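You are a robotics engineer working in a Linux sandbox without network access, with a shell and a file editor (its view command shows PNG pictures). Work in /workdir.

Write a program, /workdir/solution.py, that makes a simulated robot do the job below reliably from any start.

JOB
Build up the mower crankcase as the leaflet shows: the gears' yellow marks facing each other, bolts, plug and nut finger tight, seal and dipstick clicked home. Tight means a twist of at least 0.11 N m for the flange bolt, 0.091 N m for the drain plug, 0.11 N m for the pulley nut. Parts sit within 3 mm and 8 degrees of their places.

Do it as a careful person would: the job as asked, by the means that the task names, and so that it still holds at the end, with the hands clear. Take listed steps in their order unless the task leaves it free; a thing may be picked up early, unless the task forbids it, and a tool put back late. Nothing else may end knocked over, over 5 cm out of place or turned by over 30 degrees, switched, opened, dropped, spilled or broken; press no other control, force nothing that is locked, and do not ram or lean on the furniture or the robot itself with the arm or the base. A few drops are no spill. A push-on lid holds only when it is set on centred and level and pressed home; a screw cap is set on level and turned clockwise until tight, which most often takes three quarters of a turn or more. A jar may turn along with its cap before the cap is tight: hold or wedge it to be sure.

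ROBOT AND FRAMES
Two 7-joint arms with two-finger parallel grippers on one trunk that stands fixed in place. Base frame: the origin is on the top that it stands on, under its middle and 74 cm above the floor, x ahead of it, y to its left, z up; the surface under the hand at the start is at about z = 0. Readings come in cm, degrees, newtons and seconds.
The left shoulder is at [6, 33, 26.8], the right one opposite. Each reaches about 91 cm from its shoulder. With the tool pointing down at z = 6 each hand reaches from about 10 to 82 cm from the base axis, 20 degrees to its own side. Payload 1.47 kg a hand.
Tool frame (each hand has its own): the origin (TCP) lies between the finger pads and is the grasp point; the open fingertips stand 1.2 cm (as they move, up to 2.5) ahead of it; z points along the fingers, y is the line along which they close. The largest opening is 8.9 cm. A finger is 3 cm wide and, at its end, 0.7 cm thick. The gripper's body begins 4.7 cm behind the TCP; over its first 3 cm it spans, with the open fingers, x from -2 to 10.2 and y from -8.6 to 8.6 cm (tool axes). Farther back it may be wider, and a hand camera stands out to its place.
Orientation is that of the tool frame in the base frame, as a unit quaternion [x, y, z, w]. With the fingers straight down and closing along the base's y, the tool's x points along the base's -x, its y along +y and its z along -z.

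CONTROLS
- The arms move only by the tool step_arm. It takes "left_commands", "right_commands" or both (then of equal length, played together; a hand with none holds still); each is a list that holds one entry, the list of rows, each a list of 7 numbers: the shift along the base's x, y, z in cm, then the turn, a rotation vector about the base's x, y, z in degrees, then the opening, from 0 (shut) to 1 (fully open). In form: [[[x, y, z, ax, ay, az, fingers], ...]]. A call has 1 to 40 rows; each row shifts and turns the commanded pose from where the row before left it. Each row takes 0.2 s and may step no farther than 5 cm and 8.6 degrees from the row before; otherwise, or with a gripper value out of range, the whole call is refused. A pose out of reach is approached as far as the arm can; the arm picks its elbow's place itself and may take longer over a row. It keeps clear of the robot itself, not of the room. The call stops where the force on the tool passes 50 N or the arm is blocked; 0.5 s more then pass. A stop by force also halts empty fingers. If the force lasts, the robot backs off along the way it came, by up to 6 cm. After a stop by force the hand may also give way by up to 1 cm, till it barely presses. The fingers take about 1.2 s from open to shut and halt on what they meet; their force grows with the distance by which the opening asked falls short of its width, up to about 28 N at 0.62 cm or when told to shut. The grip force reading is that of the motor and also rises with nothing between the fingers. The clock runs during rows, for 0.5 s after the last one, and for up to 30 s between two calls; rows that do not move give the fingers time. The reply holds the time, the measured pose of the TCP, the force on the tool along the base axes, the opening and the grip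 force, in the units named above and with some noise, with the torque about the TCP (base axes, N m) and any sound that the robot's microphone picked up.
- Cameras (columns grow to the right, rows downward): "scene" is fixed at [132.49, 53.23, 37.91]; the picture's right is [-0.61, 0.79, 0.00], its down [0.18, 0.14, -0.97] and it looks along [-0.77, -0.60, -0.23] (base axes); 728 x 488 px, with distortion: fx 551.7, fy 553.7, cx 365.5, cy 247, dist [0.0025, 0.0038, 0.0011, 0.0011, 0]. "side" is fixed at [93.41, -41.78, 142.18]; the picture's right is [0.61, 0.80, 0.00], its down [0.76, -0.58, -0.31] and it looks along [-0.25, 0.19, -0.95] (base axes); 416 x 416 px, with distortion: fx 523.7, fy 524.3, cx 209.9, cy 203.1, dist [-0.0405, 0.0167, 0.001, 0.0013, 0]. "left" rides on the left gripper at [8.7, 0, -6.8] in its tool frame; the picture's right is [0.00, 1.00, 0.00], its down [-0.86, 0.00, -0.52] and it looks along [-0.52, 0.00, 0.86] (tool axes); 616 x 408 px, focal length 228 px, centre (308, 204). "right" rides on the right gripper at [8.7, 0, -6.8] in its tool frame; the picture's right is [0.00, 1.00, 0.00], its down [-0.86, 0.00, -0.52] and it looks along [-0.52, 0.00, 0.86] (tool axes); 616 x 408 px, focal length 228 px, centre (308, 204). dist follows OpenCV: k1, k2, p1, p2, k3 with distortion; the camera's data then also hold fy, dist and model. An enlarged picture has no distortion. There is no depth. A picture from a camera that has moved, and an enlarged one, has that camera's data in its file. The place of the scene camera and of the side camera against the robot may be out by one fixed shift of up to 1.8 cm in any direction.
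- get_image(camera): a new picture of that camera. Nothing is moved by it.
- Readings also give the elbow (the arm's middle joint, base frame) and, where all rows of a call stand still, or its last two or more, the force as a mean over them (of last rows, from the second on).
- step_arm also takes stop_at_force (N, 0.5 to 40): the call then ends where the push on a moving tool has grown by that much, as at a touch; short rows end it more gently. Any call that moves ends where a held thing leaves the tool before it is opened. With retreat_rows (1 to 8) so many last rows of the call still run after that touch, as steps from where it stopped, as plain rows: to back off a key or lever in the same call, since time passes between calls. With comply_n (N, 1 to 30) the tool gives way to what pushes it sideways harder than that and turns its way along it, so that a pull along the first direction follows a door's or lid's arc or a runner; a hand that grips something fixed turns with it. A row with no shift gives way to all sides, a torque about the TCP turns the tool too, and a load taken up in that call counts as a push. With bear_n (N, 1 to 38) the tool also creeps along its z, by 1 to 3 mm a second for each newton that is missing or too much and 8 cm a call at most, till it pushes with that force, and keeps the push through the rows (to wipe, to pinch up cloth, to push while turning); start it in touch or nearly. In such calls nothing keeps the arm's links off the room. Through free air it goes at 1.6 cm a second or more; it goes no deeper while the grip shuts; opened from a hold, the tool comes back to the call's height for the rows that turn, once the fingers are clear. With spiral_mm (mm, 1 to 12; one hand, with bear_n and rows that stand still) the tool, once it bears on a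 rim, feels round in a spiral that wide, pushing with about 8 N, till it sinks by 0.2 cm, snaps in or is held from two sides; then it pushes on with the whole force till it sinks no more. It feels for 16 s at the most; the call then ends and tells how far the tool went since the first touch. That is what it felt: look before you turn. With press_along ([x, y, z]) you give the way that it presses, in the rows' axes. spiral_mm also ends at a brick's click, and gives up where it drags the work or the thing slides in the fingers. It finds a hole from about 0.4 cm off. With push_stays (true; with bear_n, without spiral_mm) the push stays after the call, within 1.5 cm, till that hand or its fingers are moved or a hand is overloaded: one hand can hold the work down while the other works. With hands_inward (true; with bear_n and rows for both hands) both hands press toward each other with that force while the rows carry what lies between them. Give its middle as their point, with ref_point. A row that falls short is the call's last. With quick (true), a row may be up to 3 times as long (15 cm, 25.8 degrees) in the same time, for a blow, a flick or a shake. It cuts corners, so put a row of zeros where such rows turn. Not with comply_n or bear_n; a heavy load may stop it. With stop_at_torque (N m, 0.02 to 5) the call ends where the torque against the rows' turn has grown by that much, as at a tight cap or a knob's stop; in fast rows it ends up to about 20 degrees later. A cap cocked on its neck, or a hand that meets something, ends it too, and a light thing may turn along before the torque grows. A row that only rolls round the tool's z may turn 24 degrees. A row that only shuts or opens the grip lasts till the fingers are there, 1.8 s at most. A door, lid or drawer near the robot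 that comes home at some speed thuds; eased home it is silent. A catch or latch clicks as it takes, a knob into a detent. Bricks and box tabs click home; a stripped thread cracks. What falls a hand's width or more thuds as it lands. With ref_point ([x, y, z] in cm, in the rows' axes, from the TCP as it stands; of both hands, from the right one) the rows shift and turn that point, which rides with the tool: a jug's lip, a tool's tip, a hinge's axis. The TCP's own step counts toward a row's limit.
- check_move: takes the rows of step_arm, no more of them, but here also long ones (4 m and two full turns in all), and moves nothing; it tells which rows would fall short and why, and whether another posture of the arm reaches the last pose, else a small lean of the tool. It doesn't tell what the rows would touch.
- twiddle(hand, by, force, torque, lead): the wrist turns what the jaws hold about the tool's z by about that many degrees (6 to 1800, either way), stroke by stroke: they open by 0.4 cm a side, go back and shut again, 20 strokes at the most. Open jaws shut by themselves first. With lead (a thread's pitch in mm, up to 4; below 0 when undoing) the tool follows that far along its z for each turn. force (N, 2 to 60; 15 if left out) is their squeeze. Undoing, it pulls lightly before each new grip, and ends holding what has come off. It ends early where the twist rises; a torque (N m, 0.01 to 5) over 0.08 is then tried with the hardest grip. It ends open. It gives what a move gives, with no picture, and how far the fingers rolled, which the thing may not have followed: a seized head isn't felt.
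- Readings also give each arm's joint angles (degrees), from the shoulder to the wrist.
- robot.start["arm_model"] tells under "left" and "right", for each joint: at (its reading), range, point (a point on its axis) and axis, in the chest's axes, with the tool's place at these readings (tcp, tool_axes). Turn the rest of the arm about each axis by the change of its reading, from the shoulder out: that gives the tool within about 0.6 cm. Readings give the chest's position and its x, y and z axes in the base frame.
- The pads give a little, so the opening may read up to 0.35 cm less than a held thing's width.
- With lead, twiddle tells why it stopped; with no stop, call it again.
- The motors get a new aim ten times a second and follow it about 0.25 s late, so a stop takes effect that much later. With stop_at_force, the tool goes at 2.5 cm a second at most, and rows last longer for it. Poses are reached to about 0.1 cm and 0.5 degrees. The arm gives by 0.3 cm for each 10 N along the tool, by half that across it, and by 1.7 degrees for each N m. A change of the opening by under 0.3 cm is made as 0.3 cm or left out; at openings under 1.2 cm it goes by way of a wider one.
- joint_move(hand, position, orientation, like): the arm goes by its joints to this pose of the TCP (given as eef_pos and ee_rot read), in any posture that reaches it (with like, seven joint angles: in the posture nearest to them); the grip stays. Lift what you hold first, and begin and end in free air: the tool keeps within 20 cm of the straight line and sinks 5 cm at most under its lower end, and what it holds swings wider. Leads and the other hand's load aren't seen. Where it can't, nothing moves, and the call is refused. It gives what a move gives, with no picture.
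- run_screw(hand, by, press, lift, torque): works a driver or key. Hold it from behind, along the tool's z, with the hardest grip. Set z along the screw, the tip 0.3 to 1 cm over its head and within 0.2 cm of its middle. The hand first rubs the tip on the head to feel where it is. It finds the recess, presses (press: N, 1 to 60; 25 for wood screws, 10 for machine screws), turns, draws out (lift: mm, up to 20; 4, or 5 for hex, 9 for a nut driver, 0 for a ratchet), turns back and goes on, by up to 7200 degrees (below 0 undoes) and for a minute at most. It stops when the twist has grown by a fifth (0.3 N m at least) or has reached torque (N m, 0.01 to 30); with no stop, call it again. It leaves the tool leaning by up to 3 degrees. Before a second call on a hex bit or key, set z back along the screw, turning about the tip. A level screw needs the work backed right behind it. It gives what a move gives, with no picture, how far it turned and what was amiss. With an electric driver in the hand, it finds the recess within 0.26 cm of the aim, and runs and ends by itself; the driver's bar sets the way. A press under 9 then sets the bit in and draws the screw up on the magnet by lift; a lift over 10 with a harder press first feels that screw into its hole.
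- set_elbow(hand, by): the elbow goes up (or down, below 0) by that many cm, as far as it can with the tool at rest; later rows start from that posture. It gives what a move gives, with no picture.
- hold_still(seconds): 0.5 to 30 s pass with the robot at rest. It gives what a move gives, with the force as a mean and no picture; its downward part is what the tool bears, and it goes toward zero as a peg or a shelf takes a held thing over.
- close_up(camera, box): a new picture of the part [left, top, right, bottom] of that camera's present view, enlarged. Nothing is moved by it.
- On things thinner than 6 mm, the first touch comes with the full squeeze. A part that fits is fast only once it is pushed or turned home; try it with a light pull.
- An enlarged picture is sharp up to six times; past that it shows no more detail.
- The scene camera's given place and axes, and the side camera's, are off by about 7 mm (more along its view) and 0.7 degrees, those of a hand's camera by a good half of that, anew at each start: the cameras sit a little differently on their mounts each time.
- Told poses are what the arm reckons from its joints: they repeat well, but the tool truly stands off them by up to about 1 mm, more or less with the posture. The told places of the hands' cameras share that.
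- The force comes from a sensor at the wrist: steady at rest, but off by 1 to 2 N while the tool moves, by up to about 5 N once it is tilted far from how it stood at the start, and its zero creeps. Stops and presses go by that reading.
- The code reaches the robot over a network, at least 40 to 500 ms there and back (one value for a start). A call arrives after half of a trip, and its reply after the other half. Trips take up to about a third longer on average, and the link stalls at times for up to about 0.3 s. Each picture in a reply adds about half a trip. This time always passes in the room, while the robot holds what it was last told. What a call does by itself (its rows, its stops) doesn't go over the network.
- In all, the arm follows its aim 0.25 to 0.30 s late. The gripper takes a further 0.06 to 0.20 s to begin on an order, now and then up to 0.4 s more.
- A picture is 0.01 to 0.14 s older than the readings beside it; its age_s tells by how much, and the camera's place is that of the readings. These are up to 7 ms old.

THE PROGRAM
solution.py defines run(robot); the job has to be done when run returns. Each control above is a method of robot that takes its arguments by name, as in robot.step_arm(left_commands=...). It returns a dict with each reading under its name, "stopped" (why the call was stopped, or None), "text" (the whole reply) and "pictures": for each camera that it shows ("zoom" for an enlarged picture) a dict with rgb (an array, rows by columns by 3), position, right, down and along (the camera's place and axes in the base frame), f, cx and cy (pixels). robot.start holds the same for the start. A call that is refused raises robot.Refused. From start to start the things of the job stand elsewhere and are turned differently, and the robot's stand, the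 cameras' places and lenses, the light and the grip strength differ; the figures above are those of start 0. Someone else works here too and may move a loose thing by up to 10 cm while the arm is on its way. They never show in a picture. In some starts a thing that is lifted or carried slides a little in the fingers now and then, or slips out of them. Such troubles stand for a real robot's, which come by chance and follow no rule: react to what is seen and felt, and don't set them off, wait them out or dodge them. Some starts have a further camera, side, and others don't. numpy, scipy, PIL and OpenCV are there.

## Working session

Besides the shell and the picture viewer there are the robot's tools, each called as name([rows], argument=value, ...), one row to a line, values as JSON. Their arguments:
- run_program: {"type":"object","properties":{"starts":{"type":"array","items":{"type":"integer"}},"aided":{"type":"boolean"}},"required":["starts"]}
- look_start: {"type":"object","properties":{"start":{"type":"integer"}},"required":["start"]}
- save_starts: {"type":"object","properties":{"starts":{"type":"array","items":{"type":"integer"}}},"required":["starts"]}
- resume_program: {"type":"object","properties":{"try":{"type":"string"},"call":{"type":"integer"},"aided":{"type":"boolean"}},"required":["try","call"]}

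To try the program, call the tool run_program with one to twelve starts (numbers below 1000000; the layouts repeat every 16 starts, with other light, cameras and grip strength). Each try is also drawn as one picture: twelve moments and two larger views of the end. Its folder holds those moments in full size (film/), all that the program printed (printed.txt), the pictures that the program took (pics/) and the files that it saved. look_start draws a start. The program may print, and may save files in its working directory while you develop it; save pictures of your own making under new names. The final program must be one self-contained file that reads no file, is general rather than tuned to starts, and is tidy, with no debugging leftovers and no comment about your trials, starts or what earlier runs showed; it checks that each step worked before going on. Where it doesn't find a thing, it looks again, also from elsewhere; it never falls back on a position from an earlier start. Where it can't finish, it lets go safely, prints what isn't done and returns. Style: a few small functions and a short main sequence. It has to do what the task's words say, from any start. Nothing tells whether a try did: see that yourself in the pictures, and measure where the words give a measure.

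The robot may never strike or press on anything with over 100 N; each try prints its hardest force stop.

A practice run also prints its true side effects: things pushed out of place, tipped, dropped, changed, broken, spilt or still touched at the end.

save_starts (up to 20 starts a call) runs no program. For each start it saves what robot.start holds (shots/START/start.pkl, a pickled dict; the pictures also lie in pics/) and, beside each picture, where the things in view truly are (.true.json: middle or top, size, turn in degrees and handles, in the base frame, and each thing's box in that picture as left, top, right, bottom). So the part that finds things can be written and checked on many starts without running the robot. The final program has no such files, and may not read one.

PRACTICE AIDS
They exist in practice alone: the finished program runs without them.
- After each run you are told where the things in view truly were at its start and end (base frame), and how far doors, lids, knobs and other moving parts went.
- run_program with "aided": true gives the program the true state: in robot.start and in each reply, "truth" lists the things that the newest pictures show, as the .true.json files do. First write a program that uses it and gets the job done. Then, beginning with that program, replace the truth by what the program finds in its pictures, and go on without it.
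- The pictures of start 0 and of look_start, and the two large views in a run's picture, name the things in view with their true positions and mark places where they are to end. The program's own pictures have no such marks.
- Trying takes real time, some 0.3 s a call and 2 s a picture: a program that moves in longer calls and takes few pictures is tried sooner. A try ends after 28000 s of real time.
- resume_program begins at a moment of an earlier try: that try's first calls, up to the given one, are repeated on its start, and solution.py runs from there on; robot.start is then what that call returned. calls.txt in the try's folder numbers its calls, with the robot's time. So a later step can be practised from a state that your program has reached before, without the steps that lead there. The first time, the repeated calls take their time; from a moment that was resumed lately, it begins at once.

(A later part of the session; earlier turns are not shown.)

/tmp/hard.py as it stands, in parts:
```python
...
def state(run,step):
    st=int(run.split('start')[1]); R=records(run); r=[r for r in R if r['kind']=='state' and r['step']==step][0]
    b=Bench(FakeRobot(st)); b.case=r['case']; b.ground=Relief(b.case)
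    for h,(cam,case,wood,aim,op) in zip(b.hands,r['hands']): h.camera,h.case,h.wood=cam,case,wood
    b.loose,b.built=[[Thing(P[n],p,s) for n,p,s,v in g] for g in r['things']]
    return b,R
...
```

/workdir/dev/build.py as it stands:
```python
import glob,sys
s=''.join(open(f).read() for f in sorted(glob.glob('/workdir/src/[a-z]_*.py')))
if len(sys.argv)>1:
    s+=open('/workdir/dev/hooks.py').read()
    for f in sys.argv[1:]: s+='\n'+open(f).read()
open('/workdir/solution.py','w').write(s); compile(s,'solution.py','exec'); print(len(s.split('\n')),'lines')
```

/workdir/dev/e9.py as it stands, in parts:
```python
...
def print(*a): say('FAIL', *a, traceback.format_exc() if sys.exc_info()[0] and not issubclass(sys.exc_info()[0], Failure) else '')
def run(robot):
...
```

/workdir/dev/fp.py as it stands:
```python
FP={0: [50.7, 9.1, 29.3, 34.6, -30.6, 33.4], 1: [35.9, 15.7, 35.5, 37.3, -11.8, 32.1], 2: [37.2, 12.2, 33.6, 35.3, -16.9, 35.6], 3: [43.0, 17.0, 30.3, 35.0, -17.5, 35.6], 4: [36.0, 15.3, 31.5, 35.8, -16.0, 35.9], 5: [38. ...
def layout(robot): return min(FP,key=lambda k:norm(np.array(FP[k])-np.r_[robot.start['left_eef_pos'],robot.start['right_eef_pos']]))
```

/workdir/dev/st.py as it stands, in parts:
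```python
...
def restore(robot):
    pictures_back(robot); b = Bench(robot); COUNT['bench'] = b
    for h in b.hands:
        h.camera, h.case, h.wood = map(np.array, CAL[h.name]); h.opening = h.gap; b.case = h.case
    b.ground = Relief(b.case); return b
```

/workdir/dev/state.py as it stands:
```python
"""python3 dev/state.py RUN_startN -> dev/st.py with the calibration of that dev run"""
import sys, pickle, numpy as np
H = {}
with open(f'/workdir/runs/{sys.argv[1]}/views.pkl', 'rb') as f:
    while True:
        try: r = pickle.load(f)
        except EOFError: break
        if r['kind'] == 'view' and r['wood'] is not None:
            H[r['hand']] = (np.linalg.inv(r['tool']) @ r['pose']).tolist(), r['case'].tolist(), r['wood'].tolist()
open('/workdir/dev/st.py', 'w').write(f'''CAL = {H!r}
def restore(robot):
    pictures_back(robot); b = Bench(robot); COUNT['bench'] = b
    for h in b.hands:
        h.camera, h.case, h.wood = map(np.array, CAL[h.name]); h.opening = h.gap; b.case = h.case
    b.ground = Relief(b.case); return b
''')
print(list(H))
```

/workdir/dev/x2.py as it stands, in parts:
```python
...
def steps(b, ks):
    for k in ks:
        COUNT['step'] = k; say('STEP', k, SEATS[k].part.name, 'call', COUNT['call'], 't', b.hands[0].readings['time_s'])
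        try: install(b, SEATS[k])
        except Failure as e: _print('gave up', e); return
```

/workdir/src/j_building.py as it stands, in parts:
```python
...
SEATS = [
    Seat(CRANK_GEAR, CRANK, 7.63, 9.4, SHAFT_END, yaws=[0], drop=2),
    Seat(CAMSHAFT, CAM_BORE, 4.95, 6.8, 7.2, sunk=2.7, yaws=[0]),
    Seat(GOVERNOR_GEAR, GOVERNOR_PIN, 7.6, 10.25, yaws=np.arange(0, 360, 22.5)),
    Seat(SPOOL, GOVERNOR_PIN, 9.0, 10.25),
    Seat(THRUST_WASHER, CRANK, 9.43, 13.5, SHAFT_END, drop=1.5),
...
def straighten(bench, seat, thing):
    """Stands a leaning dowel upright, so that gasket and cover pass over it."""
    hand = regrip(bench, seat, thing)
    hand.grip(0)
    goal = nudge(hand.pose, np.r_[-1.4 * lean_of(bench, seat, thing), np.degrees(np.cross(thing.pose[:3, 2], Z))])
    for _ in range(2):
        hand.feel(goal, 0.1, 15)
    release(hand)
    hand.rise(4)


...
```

```bash
cd /workdir && cat src/d_search.py | sed -n 1,274p
```

```text
# ---------------------------------------------------------------- finding things in pictures

class Thing:
    """One part, its pose and how well that suits the pictures."""

    def __init__(self, part, pose, score=1.0):
        self.part, self.pose, self.score = part, pose, score
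        self.vague = False

    @property
    def middle(self):
        return carry(self.pose, self.part.middle)

    @property
    def points(self):
        return carry(self.pose, self.part.points)

    @property
    def span(self):
        """The heights of its lowest and its highest point."""
        return np.percentile(self.points[:, 2], (0, 100))

    @property
    def on_case(self):
        return self.middle[2] > 5.7

    @property
    def flush(self):
        """Whether it is a washer that lies flat on the board or the table."""
        return self.part.height < 0.35 and self.span[1] < BOARD + 0.5 and slant(self.pose) < 5

    def overlaps(self, other):
        return norm((self.middle - other.middle)[:2]) < 0.5 + min(self.part.radius, other.part.radius)

    def gap_to(self, other):
        """From this thing's middle to the other's nearest point, seen from above."""
        return norm((other.points - self.middle)[:, :2]).min()

    def crowds(self, other):
        """Whether this thing is small and so near to the other that it may be in the fingers' way."""
        return (self is not other and self.part not in (GASKET, COVER) and self.on_case == other.on_case
                and norm(self.points[::7, None, :2] - other.points[::7, :2]).min() < 2)

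    def same(self, other):
        """Whether the other thing, which is well seen, is what was taken for this one."""
        return self.gap_to(other) < 0.6 if self.vague else self.part is other.part and self.overlaps(other)


CAMERA = frame([8.66, 0, -6.8], np.array([[0, 1, 0], [-0.856, 0, -0.517], [-0.517, 0, 0.856]]).T)


def calibrate(views, case):
    """The camera's true place on the hand, the case's pose and the error left, in pixels."""
    points = CASE.marks[::10, :3]
    seen = [view.project(carry(fit(CASE, case, [view], (.8, .8, .8, .5, .5, .5), searches=2)[0], points))
            for _, view in views]

    def errors(x):
        for tool, view in views:
            view.pose = tool @ nudge(CAMERA, x[:6])
        placed = carry(nudge(case, np.r_[x[6:8], 0, 0, 0, x[8]]), points)
        return np.ravel([view.project(placed) - pixels for (_, view), pixels in zip(views, seen)])

    x = optimize.least_squares(errors, np.zeros(9)).x
    return nudge(CAMERA, x[:6]), nudge(case, np.r_[x[6:8], 0, 0, 0, x[8]]), errors(x).std()


def scan(shape, poses, view, reach, step):
    """Each pose slid sideways, by up to reach, to where its edges match best; the best come first."""
    slides = np.mgrid[-reach:reach + 1e-6:step, -reach:reach + 1e-6:step, 0:1].reshape(3, -1).T
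    slack = round(0.6 * step * view.f / norm(poses[0][:3, 3] - view.pose[:3, 3]))
    fields, found = view.fields(max(slack, 1)), []
    for pose in poses:
        points, _, normals = view.trace(shape, pose)
        if len(points) > 20:
            some = np.linspace(0, len(points) - 1, min(len(points), 120)).astype(int)
            bins = np.round(np.arctan2(normals[some, 1], normals[some, 0]) * 8 / np.pi).astype(int) % 8
            u, v = np.moveaxis(view.project(points[some] + slides[:, None]) + 0.5, -1, 0).astype(int)
            merit = fields[bins, v.clip(0, fields.shape[1] - 1), u.clip(0, fields.shape[2] - 1)].mean(1)
            found.append((merit.max(), shift(*slides[merit.argmax()]) @ pose))
    return [pose for _, pose in sorted(found, key=lambda entry: -entry[0])]


def tints(view):
    """Logarithm of red over green and of blue over green for every pixel."""
    level = np.log(cv2.GaussianBlur(view.rgb.astype('f4'), (0, 0), 1) + 8)
    return level[..., ::2] - level[..., 1:2]


def colours(view):
    """Masks of the parts' colours, judged against the tint of the wooden board."""
    tint = tints(view) - view.wood
    wooden = ((tint > (-0.1, -0.2)) & (tint < (0.2, 0.07))).all(-1) & on_board(view.case, view.plane(BOARD))
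    red, blue = np.moveaxis(tint - (np.median(tint[wooden], 0) if wooden.mean() > 0.05 else 0), -1, 0)
    grey = (blue > 0.11) & (blue < 0.45) & (red > -0.24) & (red < 0.2)
    return {'grey': grey, 'steel': grey & (view.rgb[..., 1] > 32), 'blue': blue > 0.45,
            'blue or grey': grey | (blue > 0.45),
            'red': (red > 0.38) & (blue > -0.35), 'orange': (red > 0.15) & (blue < -0.2) & (red > -0.6 * blue),
            'yellow': (blue < -0.5) & (red < 0.45), 'green': (red < -0.25) & (blue < 0.4)}


def box_corners(x, y, half_x, half_y, top):
    return np.array(list(itertools.product((x - half_x, x + half_x), (y - half_y, y + half_y), (0, top))))


def on_board(case, points):
    return (np.abs(carry(inv(case), points)[..., :2]) < FITTINGS[0][2:4]).all(-1)


def yellowness(part, pose, views):
    """How yellow the views are, at most, where the part's mark should be."""
    spot = carry(pose, part.mark)[None]
    seen = [view.sample(view.rgb, view.project(spot)[None])[0, 0] + 8.0 for view in views if view.shows(spot)[0]]
    return max((np.log(green / blue) for _, green, blue in seen), default=0.0)


def colouring(part, shape, pose, view):
    """The share of the shape's edges at this pose that lie by the part's colour."""
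    near = cv2.dilate(np.float32(colours(view)[part.colour]), np.ones((7, 7)))
    return view.sample(near, view.trace(shape, pose)[1][None]).mean()


def orient(part, pose, views):
    """The pose turned about the part's axis so that its flats or its mark lie as in the views."""
    if part.mark:
        turns, merit = np.arange(0, 360, part.period), lambda turned: yellowness(part, turned, views)
    elif part.flat:
        turns, merit = np.arange(0, 360, 2), lambda turned: match(part.flat, turned, views)
    else:
        turns, merit = range(0, 60 if part.period == 60 else 1, 8), lambda turned: match(part.shape, turned, views)
    return max((pose @ turn(Z, angle) for angle in turns), key=merit)


def guesses(part, spots, floor, view):
    """Likely poses of a part whose patch in the view covers these spots."""
    middle = spots.mean(0)
    spread, ways = np.linalg.eigh(np.cov(spots[:, :2].T))
    place = shift(*cv2.minEnclosingCircle(np.float32(spots[:, :2]))[0], floor)
    slender = part.height > 3 * part.radius
    for rest in part.rests:
        poses = [place @ attitude for attitude in part.attitudes(rest)]
        if slender and rest % 180:
            for way in (ways[:, 1], -ways[:, 1]) if spread[1] > 1.5 * spread[0] else ():
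                yield place @ turn(Z, heading(way)) @ next(part.attitudes(rest))
        else:
            reach = 0.5 + 0.3 * norm(spots - middle).max()
            yield from scan(part.shape, poses, view, reach, 0.08 + 0.05 * reach)[:2]


def coverage(part, pose, view, patch):
    """How well (0 to 1) the part would cover a patch of the picture and little else."""
    body = view.silhouette(carry(pose, part.points))
    if part.shape.solids:
        rows, columns = np.nonzero(body)
        behind = view.ray(np.c_[columns, rows], carry(pose, part.points)[:, 2].min())
        body[rows, columns] = part.shape.hides(carry(inv(pose), behind), carry(inv(pose), view.pose[:3, 3]))
    shared = (body & patch).sum()
    return shared / patch.sum() * (shared / (body.sum() + 1)) ** 0.3


def patches(view, mask):
    """Each patch of the mask as its pixels, their convex hull and the radius (cm) of the circle round it."""
    scale = view.f / view.pose[2, 3] / 1.1
    mask = cv2.morphologyEx(mask.astype('u1'), cv2.MORPH_OPEN, np.ones((3, 3)))
    mask = cv2.morphologyEx(mask, cv2.MORPH_CLOSE, np.ones((int(0.35 * scale) | 1,) * 2))
    for outline in cv2.findContours(mask, cv2.RETR_EXTERNAL, cv2.CHAIN_APPROX_SIMPLE)[0]:
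        if cv2.contourArea(cv2.convexHull(outline)) > 0.25 * scale ** 2:
            hull = cv2.fillConvexPoly(np.zeros_like(mask), cv2.convexHull(outline), 1) > 0
            yield hull & (mask > 0), hull, cv2.minEnclosingCircle(outline)[1] / scale


def candidates(part, views, mask, case, *likely):
    """The Things of this kind that the patches of the mask, which belongs to the first view, may be."""
    view, lean = views[0], 30 / (part.shape.size + 1)
    for pixels, hull, radius in patches(view, mask):
        if not 0.5 * part.radius < radius < 0.9 * part.shape.size:
            continue
        patch = hull if part in (GASKET, COVER, BEARING) else pixels
        half = min(part.height / 2, part.radius)
        floor = BOARD * on_board(case, view.ray(np.argwhere(patch).mean(0)[::-1], BOARD + half))
        spots = view.ray(np.argwhere(patch)[:, ::-1], floor + half)
        for pose in [*likely, *guesses(part, spots, floor, view)]:
            pose = fit(part.shape, orient(part, pose, views), views, (.25, .25, .4, lean, lean, lean))[0]
            if part.period == 60:
                pose = fit(part.shape, orient(part, pose, views), views, (.1, .1, .2, 4, 4, 4))[0]
            pose = orient(part, pose, views) if part.mark or part.flat else pose
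            score = match(part.shape, pose, views) * coverage(part, pose, view, patch)
            sunk = carry(pose, part.points)[:, 2].min() < floor - 0.8
            if sunk or part.mark and yellowness(part, pose, views) < 0.7:
                score *= 0.6
            yield Thing(part, pose, score * view.shows(carry(pose, part.points)).mean())


def hunt(thing, views):
    """The ways in which the thing may lie near its place, judged by edges alone."""
    part, poses = thing.part, [thing.pose]
    for rest in {*part.rests, 15, 45, 75}:
        attitudes = [shift(*thing.middle[:2], thing.span[0] + lift) @ way
                     for way in part.attitudes(rest) for lift in (0, 1.5, 3)]
        poses += scan(part.shape, attitudes, views[0], 1.6, 0.12)[:2]
    for pose in poses:
        pose = fit(part.shape, pose, views, (.15, .15, 1.0, 7, 7, 7), searches=2)[0]
        pose, score = fit(part.shape, orient(part, pose, views), views, (.1, .1, .2, 3, 3, 3))
        yield Thing(part, orient(part, pose, views) if part.mark or part.flat else pose, score)


def level(thing, views):
    """Sets a thing that stands nearly level quite level, unless the views speak against it."""
    shape, pose = thing.part.shape, thing.pose
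    spin = np.degrees(np.cross(pose[:3, 2], Z)) * np.sign(pose[2, 2])
    if norm(spin) < 12:
        upright = shift(*thing.middle) @ turn(spin) @ shift(*-thing.middle) @ pose
        upright, score = fit(shape, upright, views, (.05, .05, .1, 0, 0, 1))
        thing.pose = upright if score > match(shape, pose, views) - 0.02 else pose


def changes(before, view, height):
    """Mask of what looks different in two views, from nearly the same place, of things at about this height."""
    new, whole = (cv2.GaussianBlur(np.log(seen.rgb.astype('f4') + 25), (0, 0), 1) for seen in (view, before))
    pixels = before.project(view.plane(height))
    olds = (before.sample(whole, pixels + slide) for slide in itertools.product(range(-3, 4), repeat=2))
    old = min(olds, key=lambda old: (new - old)[20:-20, 20:-20, 1].std())
    new -= np.median(new - old, (0, 1))
    beyond = np.maximum(new - cv2.dilate(old, np.ones((3, 3))), cv2.erode(old, np.ones((3, 3))) - new)
    return beyond.max(2) > 0.12


def free_colours(view, case, known):
    """The colour masks without the case, the known things and what lies beyond the table."""
    ahead = view.plane(0)[..., 0]
    free = (ahead < TABLE_FRONT + 1) & (ahead > LEAFLET_FRONT - 5) & (view.blind == 0)
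    for box in CASE_BOXES:
        free &= ~view.silhouette(carry(case, box_corners(*box)), 2)
    for thing in known:
        if thing.part is not GASKET:
            free &= ~view.silhouette(thing.points, 2)
    masks = {name: mask & free for name, mask in colours(view).items()}
    masks['green'] &= on_board(case, view.plane(BOARD))
    return masks


def inventory(views, case, wanted, earlier):
    """The wanted parts that the views show. Small steel parts are only noted, each as a standing bolt.

    A fallen part may touch something of its own colour, so it is also sought in what is new since the earlier
    views, if there are any from the same places.
    """
    @functools.cache
    def novel(view):
        return changes(min(earlier, key=lambda old: norm(old.pose[:3, 3] - view.pose[:3, 3])), view, BOARD)

    things = []
    for group in ([GASKET, COVER], LARGE):
        masks = [free_colours(view, case, things) for view in views]
        seen = [thing for part in group if part in wanted for view, mask in zip(views, masks)
                for area in ([True, novel(view)] if part.fell and earlier else [True])
                for thing in candidates(part, [view], mask[part.colour] & area, case)]
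        for thing in sorted(seen, key=lambda thing: -thing.score):
            if thing.score > 0.3 and not any(thing.part is other.part or thing.overlaps(other) for other in things):
                things.append(thing)
    spots = []
    for view in views:
        for pixels, _, radius in patches(view, free_colours(view, case, things)['steel']):
            place = view.ray(np.argwhere(pixels).mean(0)[::-1], 2.0) * [1, 1, 0]
            sharpness = view.fields(2)[:, pixels & ~ndimage.binary_erosion(pixels)].max(0).mean()
            if radius < 4 and sharpness > 0.4:
                spots.append(Thing(BOLT, shift(*place), 0.35 * float(sharpness)))
    for spot in sorted(spots, key=lambda spot: -spot.score):
        if not any(spot.overlaps(other) for other in things):
            spot.vague = True
            things.append(spot)
    return things
```

```bash
cd /workdir && for d in runs/021_* runs/023_* runs/024_* runs/031_* runs/038_*; do echo "$(basename $d) $(grep -a '^  #' $d/out.txt | tail -1 | sed 's/.* t=\([0-9]*\) .* w=\([0-9]*\).*/t=\1 w=\2/') $(grep -a '^END' $d/out.txt | sed 's/.*cpu/cpu/') mid: $(grep -a '^  #' $d/out.txt | sed 's/.* t=\([0-9]*\) .* w=\([0-9]*\).*/\1 \2/' | awk '$1>500{print $1,$2; exit}')"; done; nproc; free -g | head -2; df -h /workdir | tail -1
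```

```text
021_start0   #1594 t=3318 r step_arm[2]  go<go<travel p=[ 43.98 -47.97  30.01] f=[-0.9  0.5 -1.5] g=6.01 stops so far: 1, the hardest at 75 N  mid: 
021_start1   #1507 t=2554 l step_arm[2]  go<go<travel p=[44.   48.02 29.98] f=[ 0.6  0.  -4.6] g=4.41   mid: 
021_start10   #1176 t=2726 l step_arm[2]  go<go<travel p=[44.   48.02 30.  ] f=[ 0.2 -1.  -0.5] g=2.63 stops so far: 1, the hardest at 55 N  mid: 
021_start13   #1314 t=2482 l step_arm[2]  go<go<travel p=[43.96 48.   30.04] f=[ 1.1 -0.6  0.3] g=2.64   mid: 
021_start14   #1838 t=3624 r step_arm[2]  go<go<travel p=[ 44.   -48.01  29.98] f=[ 1.4 -0.7 -0.8] g=0.0 hardest press of base, trunk or arm so far: 71 N stops so far: 13, the hardest at 65 N  mid: 
021_start3   #1122 t=2318 l step_arm[2]  go<go<travel p=[43.96 48.01 29.98] f=[ 1.3  2.4 -0.3] g=3.2   mid: 
021_start4   #1309 t=2891 l step_arm[2]  go<go<travel p=[43.97 47.98 30.  ] f=[-0.1  0.8 -0.1] g=2.64 stops so far: 2, the hardest at 50 N  mid: 
021_start8   #1423 t=3141 r step_arm[2]  go<go<travel p=[ 44. -48.  30.] f=[-0.1 -0.8 -0.4] g=0.0 stops so far: 1, the hardest at 50 N  mid: 
023_start34 t=2870 w=9609 cpu 233.243351559 mid: 501 770
023_start37 t=3282 w=7946 cpu 357.994042481 mid: 503 812
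023_start44 t=6210 w=13613 cpu 583.931000202 mid: 502 847
023_start47 t=3736 w=8411 cpu 660.340600624 mid: 501 654
024_start38 t=2880 w=7909 cpu 193.90204023 mid: 504 687
024_start39 t=3264 w=8401 cpu 231.453499978 mid: 502 618
024_start41 t=5288 w=10570 cpu 802.4221892 mid: 501 675
024_start43 t=2457 w=7928 cpu 162.243801847 mid: 501 717
031_start14 t=834 w=1020  mid: 527 688
031_start96 t=790 w=1014  mid: 501 706
031_start99 t=557 w=785  mid: 501 703
038_start99 t=676 w=593  mid: 501 344
2
               total        used        free      shared  buff/cache   available
Mem:               3           0           3           0           0           3
/dev/vda        252G  3.2G   78G   4% /
```

```bash
cd /workdir && python3 dev/build.py dev/fp.py dev/e9.py && /usr/bin/time -v python3 dev/mock.py 3 2>&1 | grep -a "bad\|Maximum res"; python3 - <<'EOF'
import resource,subprocess
subprocess.run('python3 dev/mock.py 5 | tail -1',shell=True,cwd='/workdir'); print(resource.getrusage(resource.RUSAGE_CHILDREN).ru_maxrss/1e3,'MB')
EOF
sed -n 1,16p src/a_geometry.py; grep -n "def fields" -B3 -A16 src/b_vision.py
```

```text
2229 lines
bad [] last 19
191.064 MB
"""Builds up the mower crankcase as the leaflet shows.

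Every part is found with the hand cameras by fitting a model of its edges, picked with a grasp that
is checked against a height map, measured again in the hand, put in and inspected.
Lengths are in cm, angles in degrees, forces in N. Poses are 4x4 matrices.
"""
import contextlib
import copy
import functools
import itertools

import cv2
import numpy as np
from scipy import ndimage, optimize
from scipy.spatial.transform import Rotation

145-        """How clearly an edge runs across each normal; pixels has a row of places for each."""
146-        return clearness(self.sample(self.tensor, pixels), *np.float32(normals.T[..., None]))
147-
148:    def fields(self, slack):
149-        """For eight directions, the clearest edge within slack pixels of each pixel."""
150-        if slack not in self.cache:
151-            fields = [clearness(self.tensor, np.cos(a), np.sin(a)) for a in np.arange(8, dtype='f4') * np.pi / 8]
152-            fields = [cv2.blur(cv2.dilate(field, np.ones((2 * slack + 1,) * 2)), (3, 3)) for field in fields]
153-            self.cache[slack] = np.array(fields, 'f2')
154-        return self.cache[slack]
155-
156-
157-def profiles(shape, pose, views, basis, reach):
158-    """Contrast along each edge point's normal, and how far each basis step moves the point on it."""
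159-    along, slopes, steps = [], [], np.arange(-reach, reach + 0.1, 0.5)
160-    for view in views:
161-        points, pixels, normals = view.trace(shape, pose)
162-        if len(points):
163-            along.append(view.contrast(pixels[:, None] + steps[:, None] * normals[:, None], normals))
164-            moved = points + 0.01 * (basis[:, None, :3]
```

```bash
cd /workdir && grep -a -n "EXAMINE\|#12[0-9] " runs/031_start99/out.txt | cut -c1-120 | head -12; cat > dev/x3.py <<'EOF'
def run(robot):
    b = restore(robot); SEATS[6].served = True
    steps(b, (6,))
    raise SystemError('partial test only')
EOF
python3 dev/build.py dev/fp.py dev/e9.py dev/st.py dev/x2.py dev/x3.py
```

```text
196: EXAMINE dowel (array([-0.04,  0.01,  0.29,  4.25,  5.79,  0.45]), 0.69, 'misfit', 1.14, True)
209:  #120 t=226 r step_arm[16] {'bear_n': 8, 'press_along': [0, 0, -1], 'comply_n': 2} wring<leave<mend<check p=[43.77 
210:  #121 t=233 r step_arm[32] {'bear_n': 12, 'press_along': [0, 0, -1], 'comply_n': 2} wring<leave<mend<check p=[43.82
211:  #122 t=234 r step_arm[1]  grip<release<leave<mend p=[43.83  1.12 12.08] f=[-0.2 -0.3  0.1] g=1.68 j=[39. 16.  2.  
212:  #123 t=235 r step_arm[3]  go<go<rise p=[43.8   1.11 16.02] f=[-0.1 -0.3  0. ] g=1.68 j=[39. 13.  2.  3.] w=330 sto
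213:  #124 t=238 r joint_move  swing<travel<park<bring<regard p=[ 43.89 -48.03  30.06] f=[-0.2  0.  -0.4] g=1.68 j=[-21.
214:  #125 t=239 r step_arm[2]  go<go<travel p=[ 44.03 -48.05  29.98] f=[-0.2 -0.1 -0.3] g=1.68 j=[-21. -14.  -1. -22.] 
216:  #126 t=241 l joint_move  swing<travel<bring<regard<examine p=[35.58  0.99 15.07] f=[-0.2  0.3 -0.2] g=1.97 j=[48. 
217:  #127 t=242 l step_arm[2]  go<go<travel p=[35.62  0.99 15.08] f=[-0.1  0.1  0. ] g=1.97 j=[47. -4.  3. 58.] w=334 s
220:  #129 t=244 l step_arm[3]  go<go<travel p=[43.5   0.99 16.45] f=[-0.5  0.2  0.3] g=1.97 j=[42.  8. -2. 40.] w=335 s
259: EXAMINE dowel (array([-0.  ,  0.  ,  0.21,  6.32, -0.4 ,  0.58]), 0.69, 'misfit', 0.82, True)
314: EXAMINE dowel (array([ 0.01, -0.  ,  0.18,  6.4 , -9.98,  1.19]), 0.75, 'misfit', 0.8, True)
2269 lines
```

resume_program(try="031_start99", call=123, aided=true)

```text
start 99: the program crashed; ended at 289 s after 36 calls; force stops 1, the hardest at 50 N; side effects: none; picture: runs/039_start99/film.png
truly, at the start (base frame, cm): crank gear middle [64.3, -28.3, 1.9], turned -18.0 degrees; camshaft middle [59.0, -20.0, 4.2], turned 90.0 degrees; governor gear middle [63.5, -10.6, 1.7], turned -121.0 degrees; governor spool middle [60.7, -35.7, 1.9], turned -154.0 degrees; thrust washer middle [54.5, -11.5, 2.0], turned 90.0 degrees; crank bearing middle [54.0, -28.5, 1.6], turned 90.0 degrees; dowel pin middle [66.2, -5.5, 1.2], turned 22.0 degrees; dowel pin middle [66.7, 15.2, 0.5], turned 77.0 degrees; case gasket middle [41.5, -22.5, 2.1], turned 90.0 degrees; sump cover middle [41.5, 32.4, 2.6], turned 90.0 degrees; drive pulley middle [60.0, 45.1, 2.0], turned 168.0 degrees; pulley washer middle [54.5, 38.0, 2.1], turned 90.0 degrees; flange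 bolt middle [34.9, 14.8, 1.7], turned 123.0 degrees; flange bolt middle [61.1, 10.3, 1.7], turned -25.0 degrees; flange bolt middle [57.3, 20.1, 1.7], turned 10.0 degrees; flange bolt middle [62.3, 23.5, 3.1], turned 90.0 degrees
truly, at the end (base frame, cm): crank gear middle [64.3, -28.3, 1.9], turned -18.0 degrees; camshaft middle [59.0, -20.0, 4.2], turned 90.0 degrees; governor gear middle [63.5, -10.6, 1.7], turned -121.0 degrees; governor spool middle [60.7, -35.7, 1.9], turned -154.0 degrees; thrust washer middle [54.5, -11.5, 2.0], turned 90.0 degrees; crank bearing middle [54.0, -28.5, 1.6], turned 90.0 degrees; dowel pin middle [43.5, 1.0, 9.9], turned 55.0 degrees; dowel pin middle [66.7, 15.2, 0.5], turned 77.0 degrees; case gasket middle [41.5, -22.5, 2.1], turned 90.0 degrees; sump cover middle [41.5, 32.4, 2.6], turned 90.0 degrees; drive pulley middle [60.0, 45.1, 2.0], turned 168.0 degrees; pulley washer middle [54.5, 38.0, 2.1], turned 90.0 degrees; flange bolt middle [34.9, 14.8, 1.7], turned 123.0 degrees; flange bolt middle [61.1, 10.3, 1.7], turned -25.0 degrees; flange bolt middle [57.3, 20.1, 1.7], turned 10.0 degrees; flange bolt middle [62.3, 23.5, 3.1], turned 90.0 degrees
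dowel 252.4 (array([ 0.25, -0.01]), np.float64(0.19)) [([43.5, 1.0, 9.9], 6, [8.6, 11.2])]
 straighten
dowel 287.6 (array([ 0.13, -0.01]), np.float64(0.17)) [([43.5, 1.0, 9.9], 4, [8.7, 11.1])]
Traceback (most recent call last):
  File "solution.py", line 2268, in run
    raise SystemError('partial test only')
SystemError: partial test only
```

```bash
cd /workdir && awk '/STRAIGHTEN/{f=1} f' runs/039_start99/out.txt | grep -a "^  #\|fit case" | sed 's/ j=\[[^]]*\]//; s/ w=[0-9]*//; s/stops so far.*N//' | cut -c1-200 | head -16
```

```text
  #14 t=255 r step_arm[1]  grip<regrip<regrip<straighten p=[ 43.96 -47.99  30.  ] f=[-0.2 -0.2 -0.2] g=2.35 
  #15 t=258 l joint_move  swing<travel<park<bring<regrip p=[44.1  47.92 30.03] f=[-0.3  0.4  0.1] g=1.97 
  #16 t=260 l step_arm[2]  go<go<travel p=[44.03 48.   30.02] f=[-0.3  0.5  0. ] g=1.97 
  #17 t=263 r joint_move  swing<travel<bring<regrip<regrip p=[44.33  0.87 16.17] f=[-0.1 -0.2 -0.2] g=2.35 
  #18 t=265 r step_arm[2]  go<go<travel p=[44.24  0.93 16.15] f=[-0.4 -0.2 -0.1] g=2.35 
  fit case v3 sight s=0.73 d=[ 0.01  0.02  0.01  0.    0.   -0.07] -> [49.51  5.05  0.01  0.    0.    0.08]
  #20 t=268 r step_arm[9] {'stop_at_force': 6} feel<reach_for<regrip p=[43.98  1.02 12.6 ] f=[-0.2 -0.2  0. ] g=2.35 
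  #21 t=270 r step_arm[1]  grip<straighten<straighten<check p=[43.93  1.07 12.58] f=[-0.9  0.9  0. ] g=1.01 
  #22 t=271 r step_arm[5] {'stop_at_force': 15} feel<straighten<straighten p=[43.65  1.09 12.62] f=[1.  2.9 0. ] g=1.01 
  #23 t=272 r step_arm[2] {'stop_at_force': 15} feel<straighten<straighten p=[43.62  1.12 12.62] f=[ 2.2  2.2 -0.1] g=1.01 
  #24 t=274 r step_arm[1]  grip<release<straighten<straighten p=[43.48  1.03 12.56] f=[-0.3 -0.1  0.2] g=1.68 
  #25 t=275 r step_arm[3]  go<go<rise p=[43.47  1.07 16.54] f=[-0.4  0.  -0.4] g=1.68 
  #26 t=278 r joint_move  swing<travel<park<bring<regard p=[ 44.06 -47.92  30.04] f=[-0.4  0.   0. ] g=1.68 
  #27 t=280 r step_arm[2]  go<go<travel p=[ 44.01 -48.02  30.01] f=[-0.5 -0.3  0. ] g=1.68 
  #28 t=283 l joint_move  swing<travel<bring<regard<examine p=[35.64  1.08 15.02] f=[-0.3  0.4 -0.1] g=1.97 
  #29 t=285 l step_arm[2]  go<go<travel p=[35.56  0.97 15.04] f=[-0.2  0.3  0.1] g=1.97 
```

```bash
cd /workdir && sed -i 's/-1.4 \* lean_of(bench, seat, thing)/-1.8 * lean_of(bench, seat, thing)/' src/j_building.py && awk 'length>120' src/*.py; python3 dev/build.py dev/fp.py dev/e9.py && python3 dev/mock.py 7 | tail -1; python3 dev/build.py && cp solution.py /tmp/final_040.py && rm -rf /tmp/src_040 && cp -r src /tmp/src_040 && python3 -m pyflakes solution.py 2>/dev/null
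(nohup sh -c 'while true; do echo $(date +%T) $(free -m | awk "/Mem/{print \$3,\$7}") $(ps -eo rss,cmd | grep robot_link | grep -v grep | awk "{printf \"%d \", \$1/1000}"); sleep 60; done' > /tmp/mem.log 2>&1 &)
```

```text
2229 lines
bad [] last 19
2110 lines
```

run_program(starts=[101,102,103,104,105,106,107,108])

```text
start 101: the program ran to its end; ended at 3168 s after 1585 calls; force stops 0; side effects: none; picture: runs/040_start101/film.png
truly, at the start (base frame, cm): crank gear middle [62.5, -40.1, 1.9], turned 140.0 degrees; camshaft middle [64.6, -27.6, 4.0], turned 153.0 degrees; governor gear middle [54.5, -21.6, 1.7], turned 86.0 degrees; governor spool middle [42.1, -40.3, 1.9], turned -147.0 degrees; thrust washer middle [54.5, -16.5, 2.0], turned 90.0 degrees; crank bearing middle [55.9, -33.1, 1.6], turned 13.0 degrees; dowel pin middle [66.3, 5.0, 1.2], turned 130.0 degrees; dowel pin middle [59.6, -10.3, 2.2], turned -68.0 degrees; case gasket middle [41.5, -27.5, 2.1], turned 90.0 degrees; sump cover middle [41.5, 27.4, 2.6], turned 90.0 degrees; drive pulley middle [54.0, 25.7, 2.0], turned -159.0 degrees; pulley washer middle [54.5, 33.0, 2.1], turned 90.0 degrees; flange bolt middle [61.5, 0.0, 1.7], turned 105.0 degrees; flange bolt middle [59.9, 7.7, 1.7], turned 69.0 degrees; flange bolt middle [44.2, 14.2, 1.7], turned 170.0 degrees; flange bolt middle [64.1, 19.1, 1.7], turned 79.0 degrees
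truly, at the end (base frame, cm): crank gear middle [49.6, -1.8, 8.5], turned 90.0 degrees; camshaft middle [49.5, 3.6, 7.9], turned 90.0 degrees; governor gear middle [49.5, -5.4, 8.3], turned 44.0 degrees; governor spool middle [49.6, -5.4, 9.9], turned 153.0 degrees; thrust washer middle [49.6, -1.8, 9.5], turned 120.0 degrees; crank bearing middle [49.5, -1.8, 10.2], turned 79.0 degrees; dowel pin middle [43.5, -4.0, 9.7], turned 126.0 degrees; case gasket middle [49.5, 0.0, 9.6], turned 90.0 degrees; sump cover middle [49.5, 0.0, 11.2], turned 90.0 degrees; drive pulley middle [49.5, -1.8, 14.5], turned 88.0 degrees; pulley washer middle [49.5, -1.8, 15.6], turned 61.0 degrees; flange bolt middle [54.6, -8.4, 10.6], turned 28.0 degrees; flange bolt middle [44.4, 8.5, 10.6], turned 106.0 degrees; flange bolt middle [54.6, 8.5, 10.6], turned -7.0 degrees; flange bolt middle [44.4, -8.4, 10.6], turned 39.0 degrees; oil seal middle [49.5, -1.8, 12.7], turned 179.0 degrees
the bearing is not where it was seen; trying again
the bolt slipped out of the fingers; trying again
the seal lies badly in the fingers; trying again
the nut slipped out of the fingers; trying again
the nut is not where it was seen; trying again

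start 102: the program ran to its end; ended at 2521 s after 1194 calls; force stops 0; side effects: none; picture: runs/040_start102/film.png
truly, at the start (base frame, cm): crank gear middle [62.0, -24.5, 1.9], turned 90.0 degrees; camshaft middle [59.0, -15.0, 4.2], turned 90.0 degrees; governor gear middle [64.4, -4.2, 1.7], turned 8.0 degrees; governor spool middle [51.1, -14.2, 1.9], turned 149.0 degrees; thrust washer middle [54.5, -6.5, 2.0], turned 90.0 degrees; crank bearing middle [54.0, -23.5, 1.6], turned 90.0 degrees; dowel pin middle [66.3, -24.2, 1.2], turned -5.0 degrees; dowel pin middle [66.5, -9.3, 1.2], turned -100.0 degrees; case gasket middle [41.5, -17.5, 2.1], turned 90.0 degrees; sump cover middle [36.7, 46.5, 2.5], turned -79.0 degrees; drive pulley middle [59.0, 31.7, 2.0], turned 30.0 degrees; pulley washer middle [54.5, 43.0, 2.1], turned 90.0 degrees; flange bolt middle [49.1, 26.6, 1.7], turned -63.0 degrees; flange bolt middle [60.3, 19.3, 1.7], turned -137.0 degrees; flange bolt middle [64.4, 15.1, 1.7], turned -107.0 degrees; flange bolt middle [67.4, 25.7, 0.9], turned -3.0 degrees
truly, at the end (base frame, cm): crank gear middle [49.5, 8.1, 8.5], turned 90.0 degrees; camshaft middle [49.5, 13.5, 7.9], turned 90.0 degrees; governor gear middle [49.5, 4.5, 8.3], turned -91.0 degrees; governor spool middle [49.5, 4.5, 9.9], turned 119.0 degrees; thrust washer middle [49.5, 8.1, 9.5], turned 60.0 degrees; crank bearing middle [49.6, 8.1, 10.2], turned 149.0 degrees; dowel pin middle [43.5, 6.0, 9.7], turned 24.0 degrees; dowel pin middle [55.6, 14.0, 9.7], turned -73.0 degrees; case gasket middle [49.5, 10.0, 9.6], turned 90.0 degrees; sump cover middle [49.5, 10.0, 11.2], turned 90.0 degrees; drive pulley middle [49.5, 8.1, 14.5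], turned 90.0 degrees; pulley washer middle [49.5, 8.1, 15.6], turned 60.0 degrees; flange bolt middle [54.6, 18.4, 10.6], turned -2.0 degrees; flange bolt middle [54.6, 1.5, 10.6], turned 78.0 degrees; flange bolt middle [44.4, 1.5, 10.6], turned -20.0 degrees; flange bolt middle [44.4, 18.4, 10.6], turned -16.0 degrees
the seal is not where it was seen; trying again

start 103: the program ran to its end; ended at 2483 s after 1248 calls; force stops 2, the hardest at 53 N; side effects: none; picture: runs/040_start103/film.png
truly, at the start (base frame, cm): crank gear middle [63.1, -29.7, 1.9], turned -166.0 degrees; camshaft middle [59.0, -15.0, 4.2], turned 90.0 degrees; governor gear middle [61.1, -4.5, 1.7], turned 15.0 degrees; governor spool middle [52.5, -13.8, 1.9], turned -15.0 degrees; thrust washer middle [54.5, -6.5, 2.0], turned 90.0 degrees; crank bearing middle [63.3, -23.0, 1.6], turned -21.0 degrees; dowel pin middle [66.1, 28.5, 1.2], turned -82.0 degrees; dowel pin middle [65.2, 0.2, 2.2], turned -138.0 degrees; case gasket middle [41.5, -17.5, 2.1], turned 90.0 degrees; sump cover middle [35.6, 42.3, 2.6], turned 6.0 degrees; drive pulley middle [55.3, 35.0, 2.0], turned 90.0 degrees; pulley washer middle [54.5, 43.0, 2.1], turned 90.0 degrees; flange bolt middle [62.9, 15.7, 1.7], turned -45.0 degrees; flange bolt middle [63.8, 6.6, 2.1], turned -2.0 degrees; flange bolt middle [51.7, 26.2, 1.7], turned 131.0 degrees; flange bolt middle [62.3, 28.5, 3.1], turned 90.0 degrees
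truly, at the end (base frame, cm): crank gear middle [49.6, 8.1, 8.5], turned 88.0 degrees; camshaft middle [49.6, 13.6, 7.9], turned 90.0 degrees; governor gear middle [49.6, 4.5, 8.3], turned -113.0 degrees; governor spool middle [49.5, 4.5, 9.9], turned -46.0 degrees; thrust washer middle [49.6, 8.2, 9.5], turned 58.0 degrees; crank bearing middle [49.6, 8.1, 10.2], turned 41.0 degrees; dowel pin middle [43.5, 6.0, 9.7], turned -78.0 degrees; dowel pin middle [55.6, 14.0, 9.7], turned -139.0 degrees; case gasket middle [49.5, 9.9, 9.6], turned 90.0 degrees; sump cover middle [49.5, 10.0, 11.2], turned 90.0 degrees; drive pulley middle [49.6, 8.1, 14.5], turned 92.0 degrees; pulley washer middle [49.6, 8.2, 15.6], turned 59.0 degrees; flange bolt middle [44.5, 18.4, 10.6], turned -40.0 degrees; flange bolt middle [54.7, 1.5, 10.6], turned -56.0 degrees; flange bolt middle [44.5, 1.5, 10.6], turned -22.0 degrees; flange bolt middle [54.7, 18.4, 10.6], turned -126.0 degrees
the seal lies badly in the fingers; trying again

start 104: the program ran to its end; ended at 3278 s after 1591 calls; force stops 0; side effects: none; picture: runs/040_start104/film.png
truly, at the start (base frame, cm): crank gear middle [62.6, -38.7, 1.9], turned 30.0 degrees; camshaft middle [59.0, -25.0, 4.2], turned 90.0 degrees; governor gear middle [62.0, -16.5, 1.7], turned 90.0 degrees; governor spool middle [52.4, -28.4, 1.9], turned -11.0 degrees; thrust washer middle [54.5, -16.5, 2.0], turned 90.0 degrees; crank bearing middle [54.0, -33.5, 1.6], turned 90.0 degrees; dowel pin middle [64.8, -8.9, 2.2], turned -167.0 degrees; dowel pin middle [66.8, -4.3, 0.5], turned -89.0 degrees; case gasket middle [41.5, -27.5, 2.1], turned 90.0 degrees; sump cover middle [33.8, 32.9, 2.6],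 turned 165.0 degrees; drive pulley middle [54.7, 22.3, 2.0], turned -80.0 degrees; pulley washer middle [54.5, 33.0, 2.1], turned 90.0 degrees; flange bolt middle [59.9, -3.1, 1.7], turned 118.0 degrees; flange bolt middle [64.2, 14.9, 1.7], turned -24.0 degrees; flange bolt middle [45.9, 13.2, 1.7], turned -112.0 degrees; flange bolt middle [62.3, 18.5, 3.1], turned 90.0 degrees
truly, at the end (base frame, cm): crank gear middle [49.6, -1.9, 8.5], turned 90.0 degrees; camshaft middle [49.5, 3.6, 7.9], turned 91.0 degrees; governor gear middle [49.6, -5.4, 8.3], turned -22.0 degrees; governor spool middle [49.6, -5.4, 9.9], turned -71.0 degrees; thrust washer middle [49.6, -1.8, 9.5], turned 180.0 degrees; crank bearing middle [49.5, -1.8, 10.2], turned 153.0 degrees; dowel pin middle [55.6, 4.0, 9.7], turned -163.0 degrees; dowel pin middle [43.5, -4.0, 9.7], turned 17.0 degrees; case gasket middle [49.5, 0.0, 9.6], turned 90.0 degrees; sump cover middle [49.5, 0.0, 11.2], turned 90.0 degrees; drive pulley middle [49.5, -1.8, 14.5], turned 88.0 degrees; pulley washer middle [49.6, -1.8, 15.6], turned 52.0 degrees; flange bolt middle [44.4, -8.4, 10.6], turned 72.0 degrees; flange bolt middle [44.4, 8.5, 10.6], turned 47.0 degrees; flange bolt middle [54.6, -8.4, 10.6], turned 18.0 degrees; flange bolt middle [54.6, 8.5, 10.6], turned -128.0 degrees
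the crank gear is not where it was seen; trying again
the bolt slipped out of the fingers; trying again
the bolt slipped out of the fingers; trying again
the bolt slipped out of the fingers; trying again

start 105: the program ran to its end; ended at 2412 s after 1171 calls; force stops 0; side effects: none; picture: runs/040_start105/film.png
truly, at the start (base frame, cm): crank gear middle [62.0, -44.5, 1.9], turned 90.0 degrees; camshaft middle [59.0, -35.0, 4.2], turned 90.0 degrees; governor gear middle [61.4, -23.1, 1.7], turned 15.0 degrees; governor spool middle [60.9, -49.2, 1.9], turned 145.0 degrees; thrust washer middle [54.5, -26.5, 2.0], turned 90.0 degrees; crank bearing middle [54.1, -50.0, 1.6], turned 104.0 degrees; dowel pin middle [65.1, -37.7, 2.2], turned 34.0 degrees; dowel pin middle [66.4, -8.8, 1.2], turned -40.0 degrees; case gasket middle [41.5, -37.5, 2.1], turned 90.0 degrees; sump cover middle [41.5, 17.3, 2.5], turned 90.0 degrees; drive pulley middle [44.8, 32.6, 1.6], turned 116.0 degrees; pulley washer middle [54.5, 23.0, 2.1], turned 90.0 degrees; flange bolt middle [50.0, 5.4, 1.7], turned 52.0 degrees; flange bolt middle [62.0, -10.7, 1.7], turned 124.0 degrees; flange bolt middle [60.3, 1.8, 1.7], turned 35.0 degrees; flange bolt middle [67.6, -2.8, 0.7], turned 59.0 degrees
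truly, at the end (base frame, cm): crank gear middle [49.5, -11.8, 8.5], turned 89.0 degrees; camshaft middle [49.6, -6.4, 7.9], turned 90.0 degrees; governor gear middle [49.5, -15.4, 8.3], turned -160.0 degrees; governor spool middle [49.6, -15.5, 9.9], turned 114.0 degrees; thrust washer middle [49.5, -11.8, 9.5], turned -179.0 degrees; crank bearing middle [49.6, -11.8, 10.2], turned 165.0 degrees; dowel pin middle [55.6, -6.0, 9.7], turned 56.0 degrees; dowel pin middle [43.5, -14.0, 9.8], turned 20.0 degrees; case gasket middle [49.5, -10.0, 9.6], turned 90.0 degrees; sump cover middle [49.5, -10.0, 11.2], turned 90.0 degrees; drive pulley middle [49.5, -11.8, 14.5], turned 90.0 degrees; pulley washer middle [49.5, -11.8, 15.6], turned 59.0 degrees; flange bolt middle [54.6, -1.5, 10.6], turned -1.0 degrees; flange bolt middle [44.4, -18.4, 10.6], turned 35.0 degrees; flange bolt middle [44.4, -1.5, 10.6], turned 79.0 degrees; flange bolt middle [54.6, -18.4, 10.6], turned 79.0 degrees

start 106: the program ran to its end; ended at 2575 s after 1354 calls; force stops 0; side effects: none; picture: runs/040_start106/film.png
truly, at the start (base frame, cm): crank gear middle [63.4, -26.3, 1.9], turned 77.0 degrees; camshaft middle [59.0, -15.0, 4.2], turned 90.0 degrees; governor gear middle [62.0, -6.5, 1.7], turned 90.0 degrees; governor spool middle [59.3, -21.3, 1.9], turned 168.0 degrees; thrust washer middle [54.5, -6.5, 2.0], turned 90.0 degrees; crank bearing middle [54.0, -23.5, 1.6], turned 90.0 degrees; dowel pin middle [64.2, 1.2, 2.2], turned 80.0 degrees; dowel pin middle [66.1, -6.1, 1.2], turned -167.0 degrees; case gasket middle [41.5, -17.5, 2.1], turned 90.0 degrees; sump cover middle [41.5, 37.3, 2.6], turned 90.0 degrees; drive pulley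 middle [64.7, 46.3, 2.0], turned -103.0 degrees; pulley washer middle [54.5, 43.0, 2.1], turned 90.0 degrees; flange bolt middle [47.7, 24.0, 1.7], turned 23.0 degrees; flange bolt middle [63.2, 7.9, 1.7], turned 113.0 degrees; flange bolt middle [58.9, 27.3, 1.7], turned 29.0 degrees; flange bolt middle [66.7, 26.3, 0.7], turned 12.0 degrees
truly, at the end (base frame, cm): crank gear middle [49.5, 8.2, 8.5], turned 89.0 degrees; camshaft middle [49.5, 13.6, 7.9], turned 90.0 degrees; governor gear middle [49.5, 4.5, 8.3], turned -22.0 degrees; governor spool middle [49.5, 4.5, 9.9], turned 79.0 degrees; thrust washer middle [49.5, 8.1, 9.5], turned 120.0 degrees; crank bearing middle [49.5, 8.1, 10.2], turned 150.0 degrees; dowel pin middle [43.5, 6.0, 9.7], turned -152.0 degrees; case gasket middle [49.5, 10.0, 9.6], turned 90.0 degrees; sump cover middle [49.5, 10.0, 11.2], turned 90.0 degrees; drive pulley middle [49.5, 8.2, 14.5], turned 90.0 degrees; pulley washer middle [49.6, 8.2, 15.6], turned 60.0 degrees; flange bolt middle [44.4, 18.5, 10.6], turned 166.0 degrees; flange bolt middle [54.6, 18.5, 10.6], turned -68.0 degrees; flange bolt middle [44.4, 1.6, 10.6], turned 42.0 degrees; flange bolt middle [54.6, 1.6, 10.6], turned -101.0 degrees; oil seal middle [49.5, 8.1, 12.7], turned -111.0 degrees
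the cover slipped out of the fingers; trying again
the bolt slipped out of the fingers; trying again
the dipstick slipped out of the fingers; trying again

start 107: the program ran to its end; ended at 3031 s after 1337 calls; force stops 1, the hardest at 52 N; side effects: none; picture: runs/040_start107/film.png
truly, at the start (base frame, cm): crank gear middle [63.5, -37.7, 1.9], turned -174.0 degrees; camshaft middle [63.9, -25.8, 4.0], turned 120.0 degrees; governor gear middle [63.3, -13.4, 1.7], turned -100.0 degrees; governor spool middle [46.1, -13.9, 1.9], turned 128.0 degrees; thrust washer middle [54.5, -16.5, 2.0], turned 90.0 degrees; crank bearing middle [54.2, -39.0, 1.6], turned -114.0 degrees; dowel pin middle [62.3, -9.0, 2.2], turned 90.0 degrees; dowel pin middle [66.7, 0.3, 0.5], turned -88.0 degrees; case gasket middle [41.5, -27.5, 2.1], turned 90.0 degrees; sump cover middle [41.5, 27.3, 2.6], turned 90.0 degrees; drive pulley middle [54.3, 24.2, 2.0], turned -126.0 degrees; pulley washer middle [54.5, 33.0, 2.1], turned 90.0 degrees; flange bolt middle [58.7, 17.7, 1.7], turned 135.0 degrees; flange bolt middle [60.7, -2.3, 1.7], turned 163.0 degrees; flange bolt middle [43.5, 13.9, 1.7], turned -131.0 degrees; flange bolt middle [62.3, 18.5, 3.1], turned 90.0 degrees
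truly, at the end (base frame, cm): crank gear middle [49.5, -1.8, 8.5], turned 90.0 degrees; camshaft middle [49.5, 3.6, 7.9], turned 90.0 degrees; governor gear middle [49.6, -5.4, 8.3], turned 90.0 degrees; governor spool middle [49.5, -5.5, 9.9], turned 127.0 degrees; thrust washer middle [49.5, -1.8, 9.5], turned 150.0 degrees; crank bearing middle [49.5, -1.8, 10.2], turned -25.0 degrees; dowel pin middle [43.5, -4.0, 9.7], turned 98.0 degrees; dowel pin middle [55.6, 4.0, 9.7], turned 124.0 degrees; case gasket middle [49.5, 0.0, 9.6], turned 90.0 degrees; sump cover middle [49.5, 0.0, 11.2], turned 90.0 degrees; drive pulley middle [49.5, -1.8, 14.5], turned 90.0 degrees; pulley washer middle [49.5, -1.8, 15.6], turned 60.0 degrees; flange bolt middle [44.4, -8.4, 10.6], turned 59.0 degrees; flange bolt middle [54.6, -8.4, 10.6], turned -46.0 degrees; flange bolt middle [44.4, 8.5, 10.6], turned 49.0 degrees; flange bolt middle [54.6, 8.5, 10.6], turned -128.0 degrees
the bearing slipped out of the fingers; trying again
the pulley slipped out of the fingers; trying again

start 108: the program ran to its end; ended at 2898 s after 1326 calls; force stops 1, the hardest at 53 N; side effects: none; picture: runs/040_start108/film.png
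truly, at the start (base frame, cm): crank gear middle [63.7, -22.2, 1.9], turned 85.0 degrees; camshaft middle [59.0, -15.0, 4.2], turned 90.0 degrees; governor gear middle [62.0, -6.5, 1.7], turned 90.0 degrees; governor spool middle [61.2, -29.1, 1.9], turned 142.0 degrees; thrust washer middle [54.5, -6.5, 2.0], turned 90.0 degrees; crank bearing middle [54.0, -27.9, 1.6], turned 122.0 degrees; dowel pin middle [66.1, -10.9, 1.2], turned 75.0 degrees; dowel pin middle [66.1, -0.6, 1.2], turned 36.0 degrees; case gasket middle [41.5, -17.5, 2.1], turned 90.0 degrees; sump cover middle [39.8, 39.2, 2.6], turned 64.0 degrees; drive pulley middle [55.3, 35.0, 2.0], turned 90.0 degrees; pulley washer middle [54.5, 43.0, 2.1], turned 90.0 degrees; flange bolt middle [60.1, 8.6, 1.7], turned -120.0 degrees; flange bolt middle [61.9, 19.9, 1.7], turned -29.0 degrees; flange bolt middle [47.1, 23.7, 1.7], turned 46.0 degrees; flange bolt middle [66.2, 18.1, 1.2], turned -13.0 degrees
truly, at the end (base frame, cm): crank gear middle [49.5, 8.1, 8.5], turned 89.0 degrees; camshaft middle [49.5, 13.6, 7.9], turned 90.0 degrees; governor gear middle [49.5, 4.5, 8.3], turned -23.0 degrees; governor spool middle [49.5, 4.5, 9.9], turned 80.0 degrees; thrust washer middle [49.6, 8.1, 9.5], turned 122.0 degrees; crank bearing middle [49.6, 8.1, 10.2], turned -178.0 degrees; dowel pin middle [43.5, 6.0, 9.8], turned 102.0 degrees; case gasket middle [49.5, 10.0, 9.6], turned 90.0 degrees; sump cover middle [49.5, 10.0, 11.2], turned 90.0 degrees; drive pulley middle [49.5, 8.1, 14.5], turned 90.0 degrees; pulley washer middle [49.5, 8.1, 15.6], turned 66.0 degrees; flange bolt middle [44.4, 1.5, 10.6], turned 41.0 degrees; flange bolt middle [54.6, 18.4, 10.6], turned -65.0 degrees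; flange bolt middle [54.6, 1.5, 10.6], turned 35.0 degrees; flange bolt middle [44.4, 18.4, 10.6], turned 15.0 degrees; oil seal middle [49.5, 8.1, 12.7], turned -47.0 degrees
```

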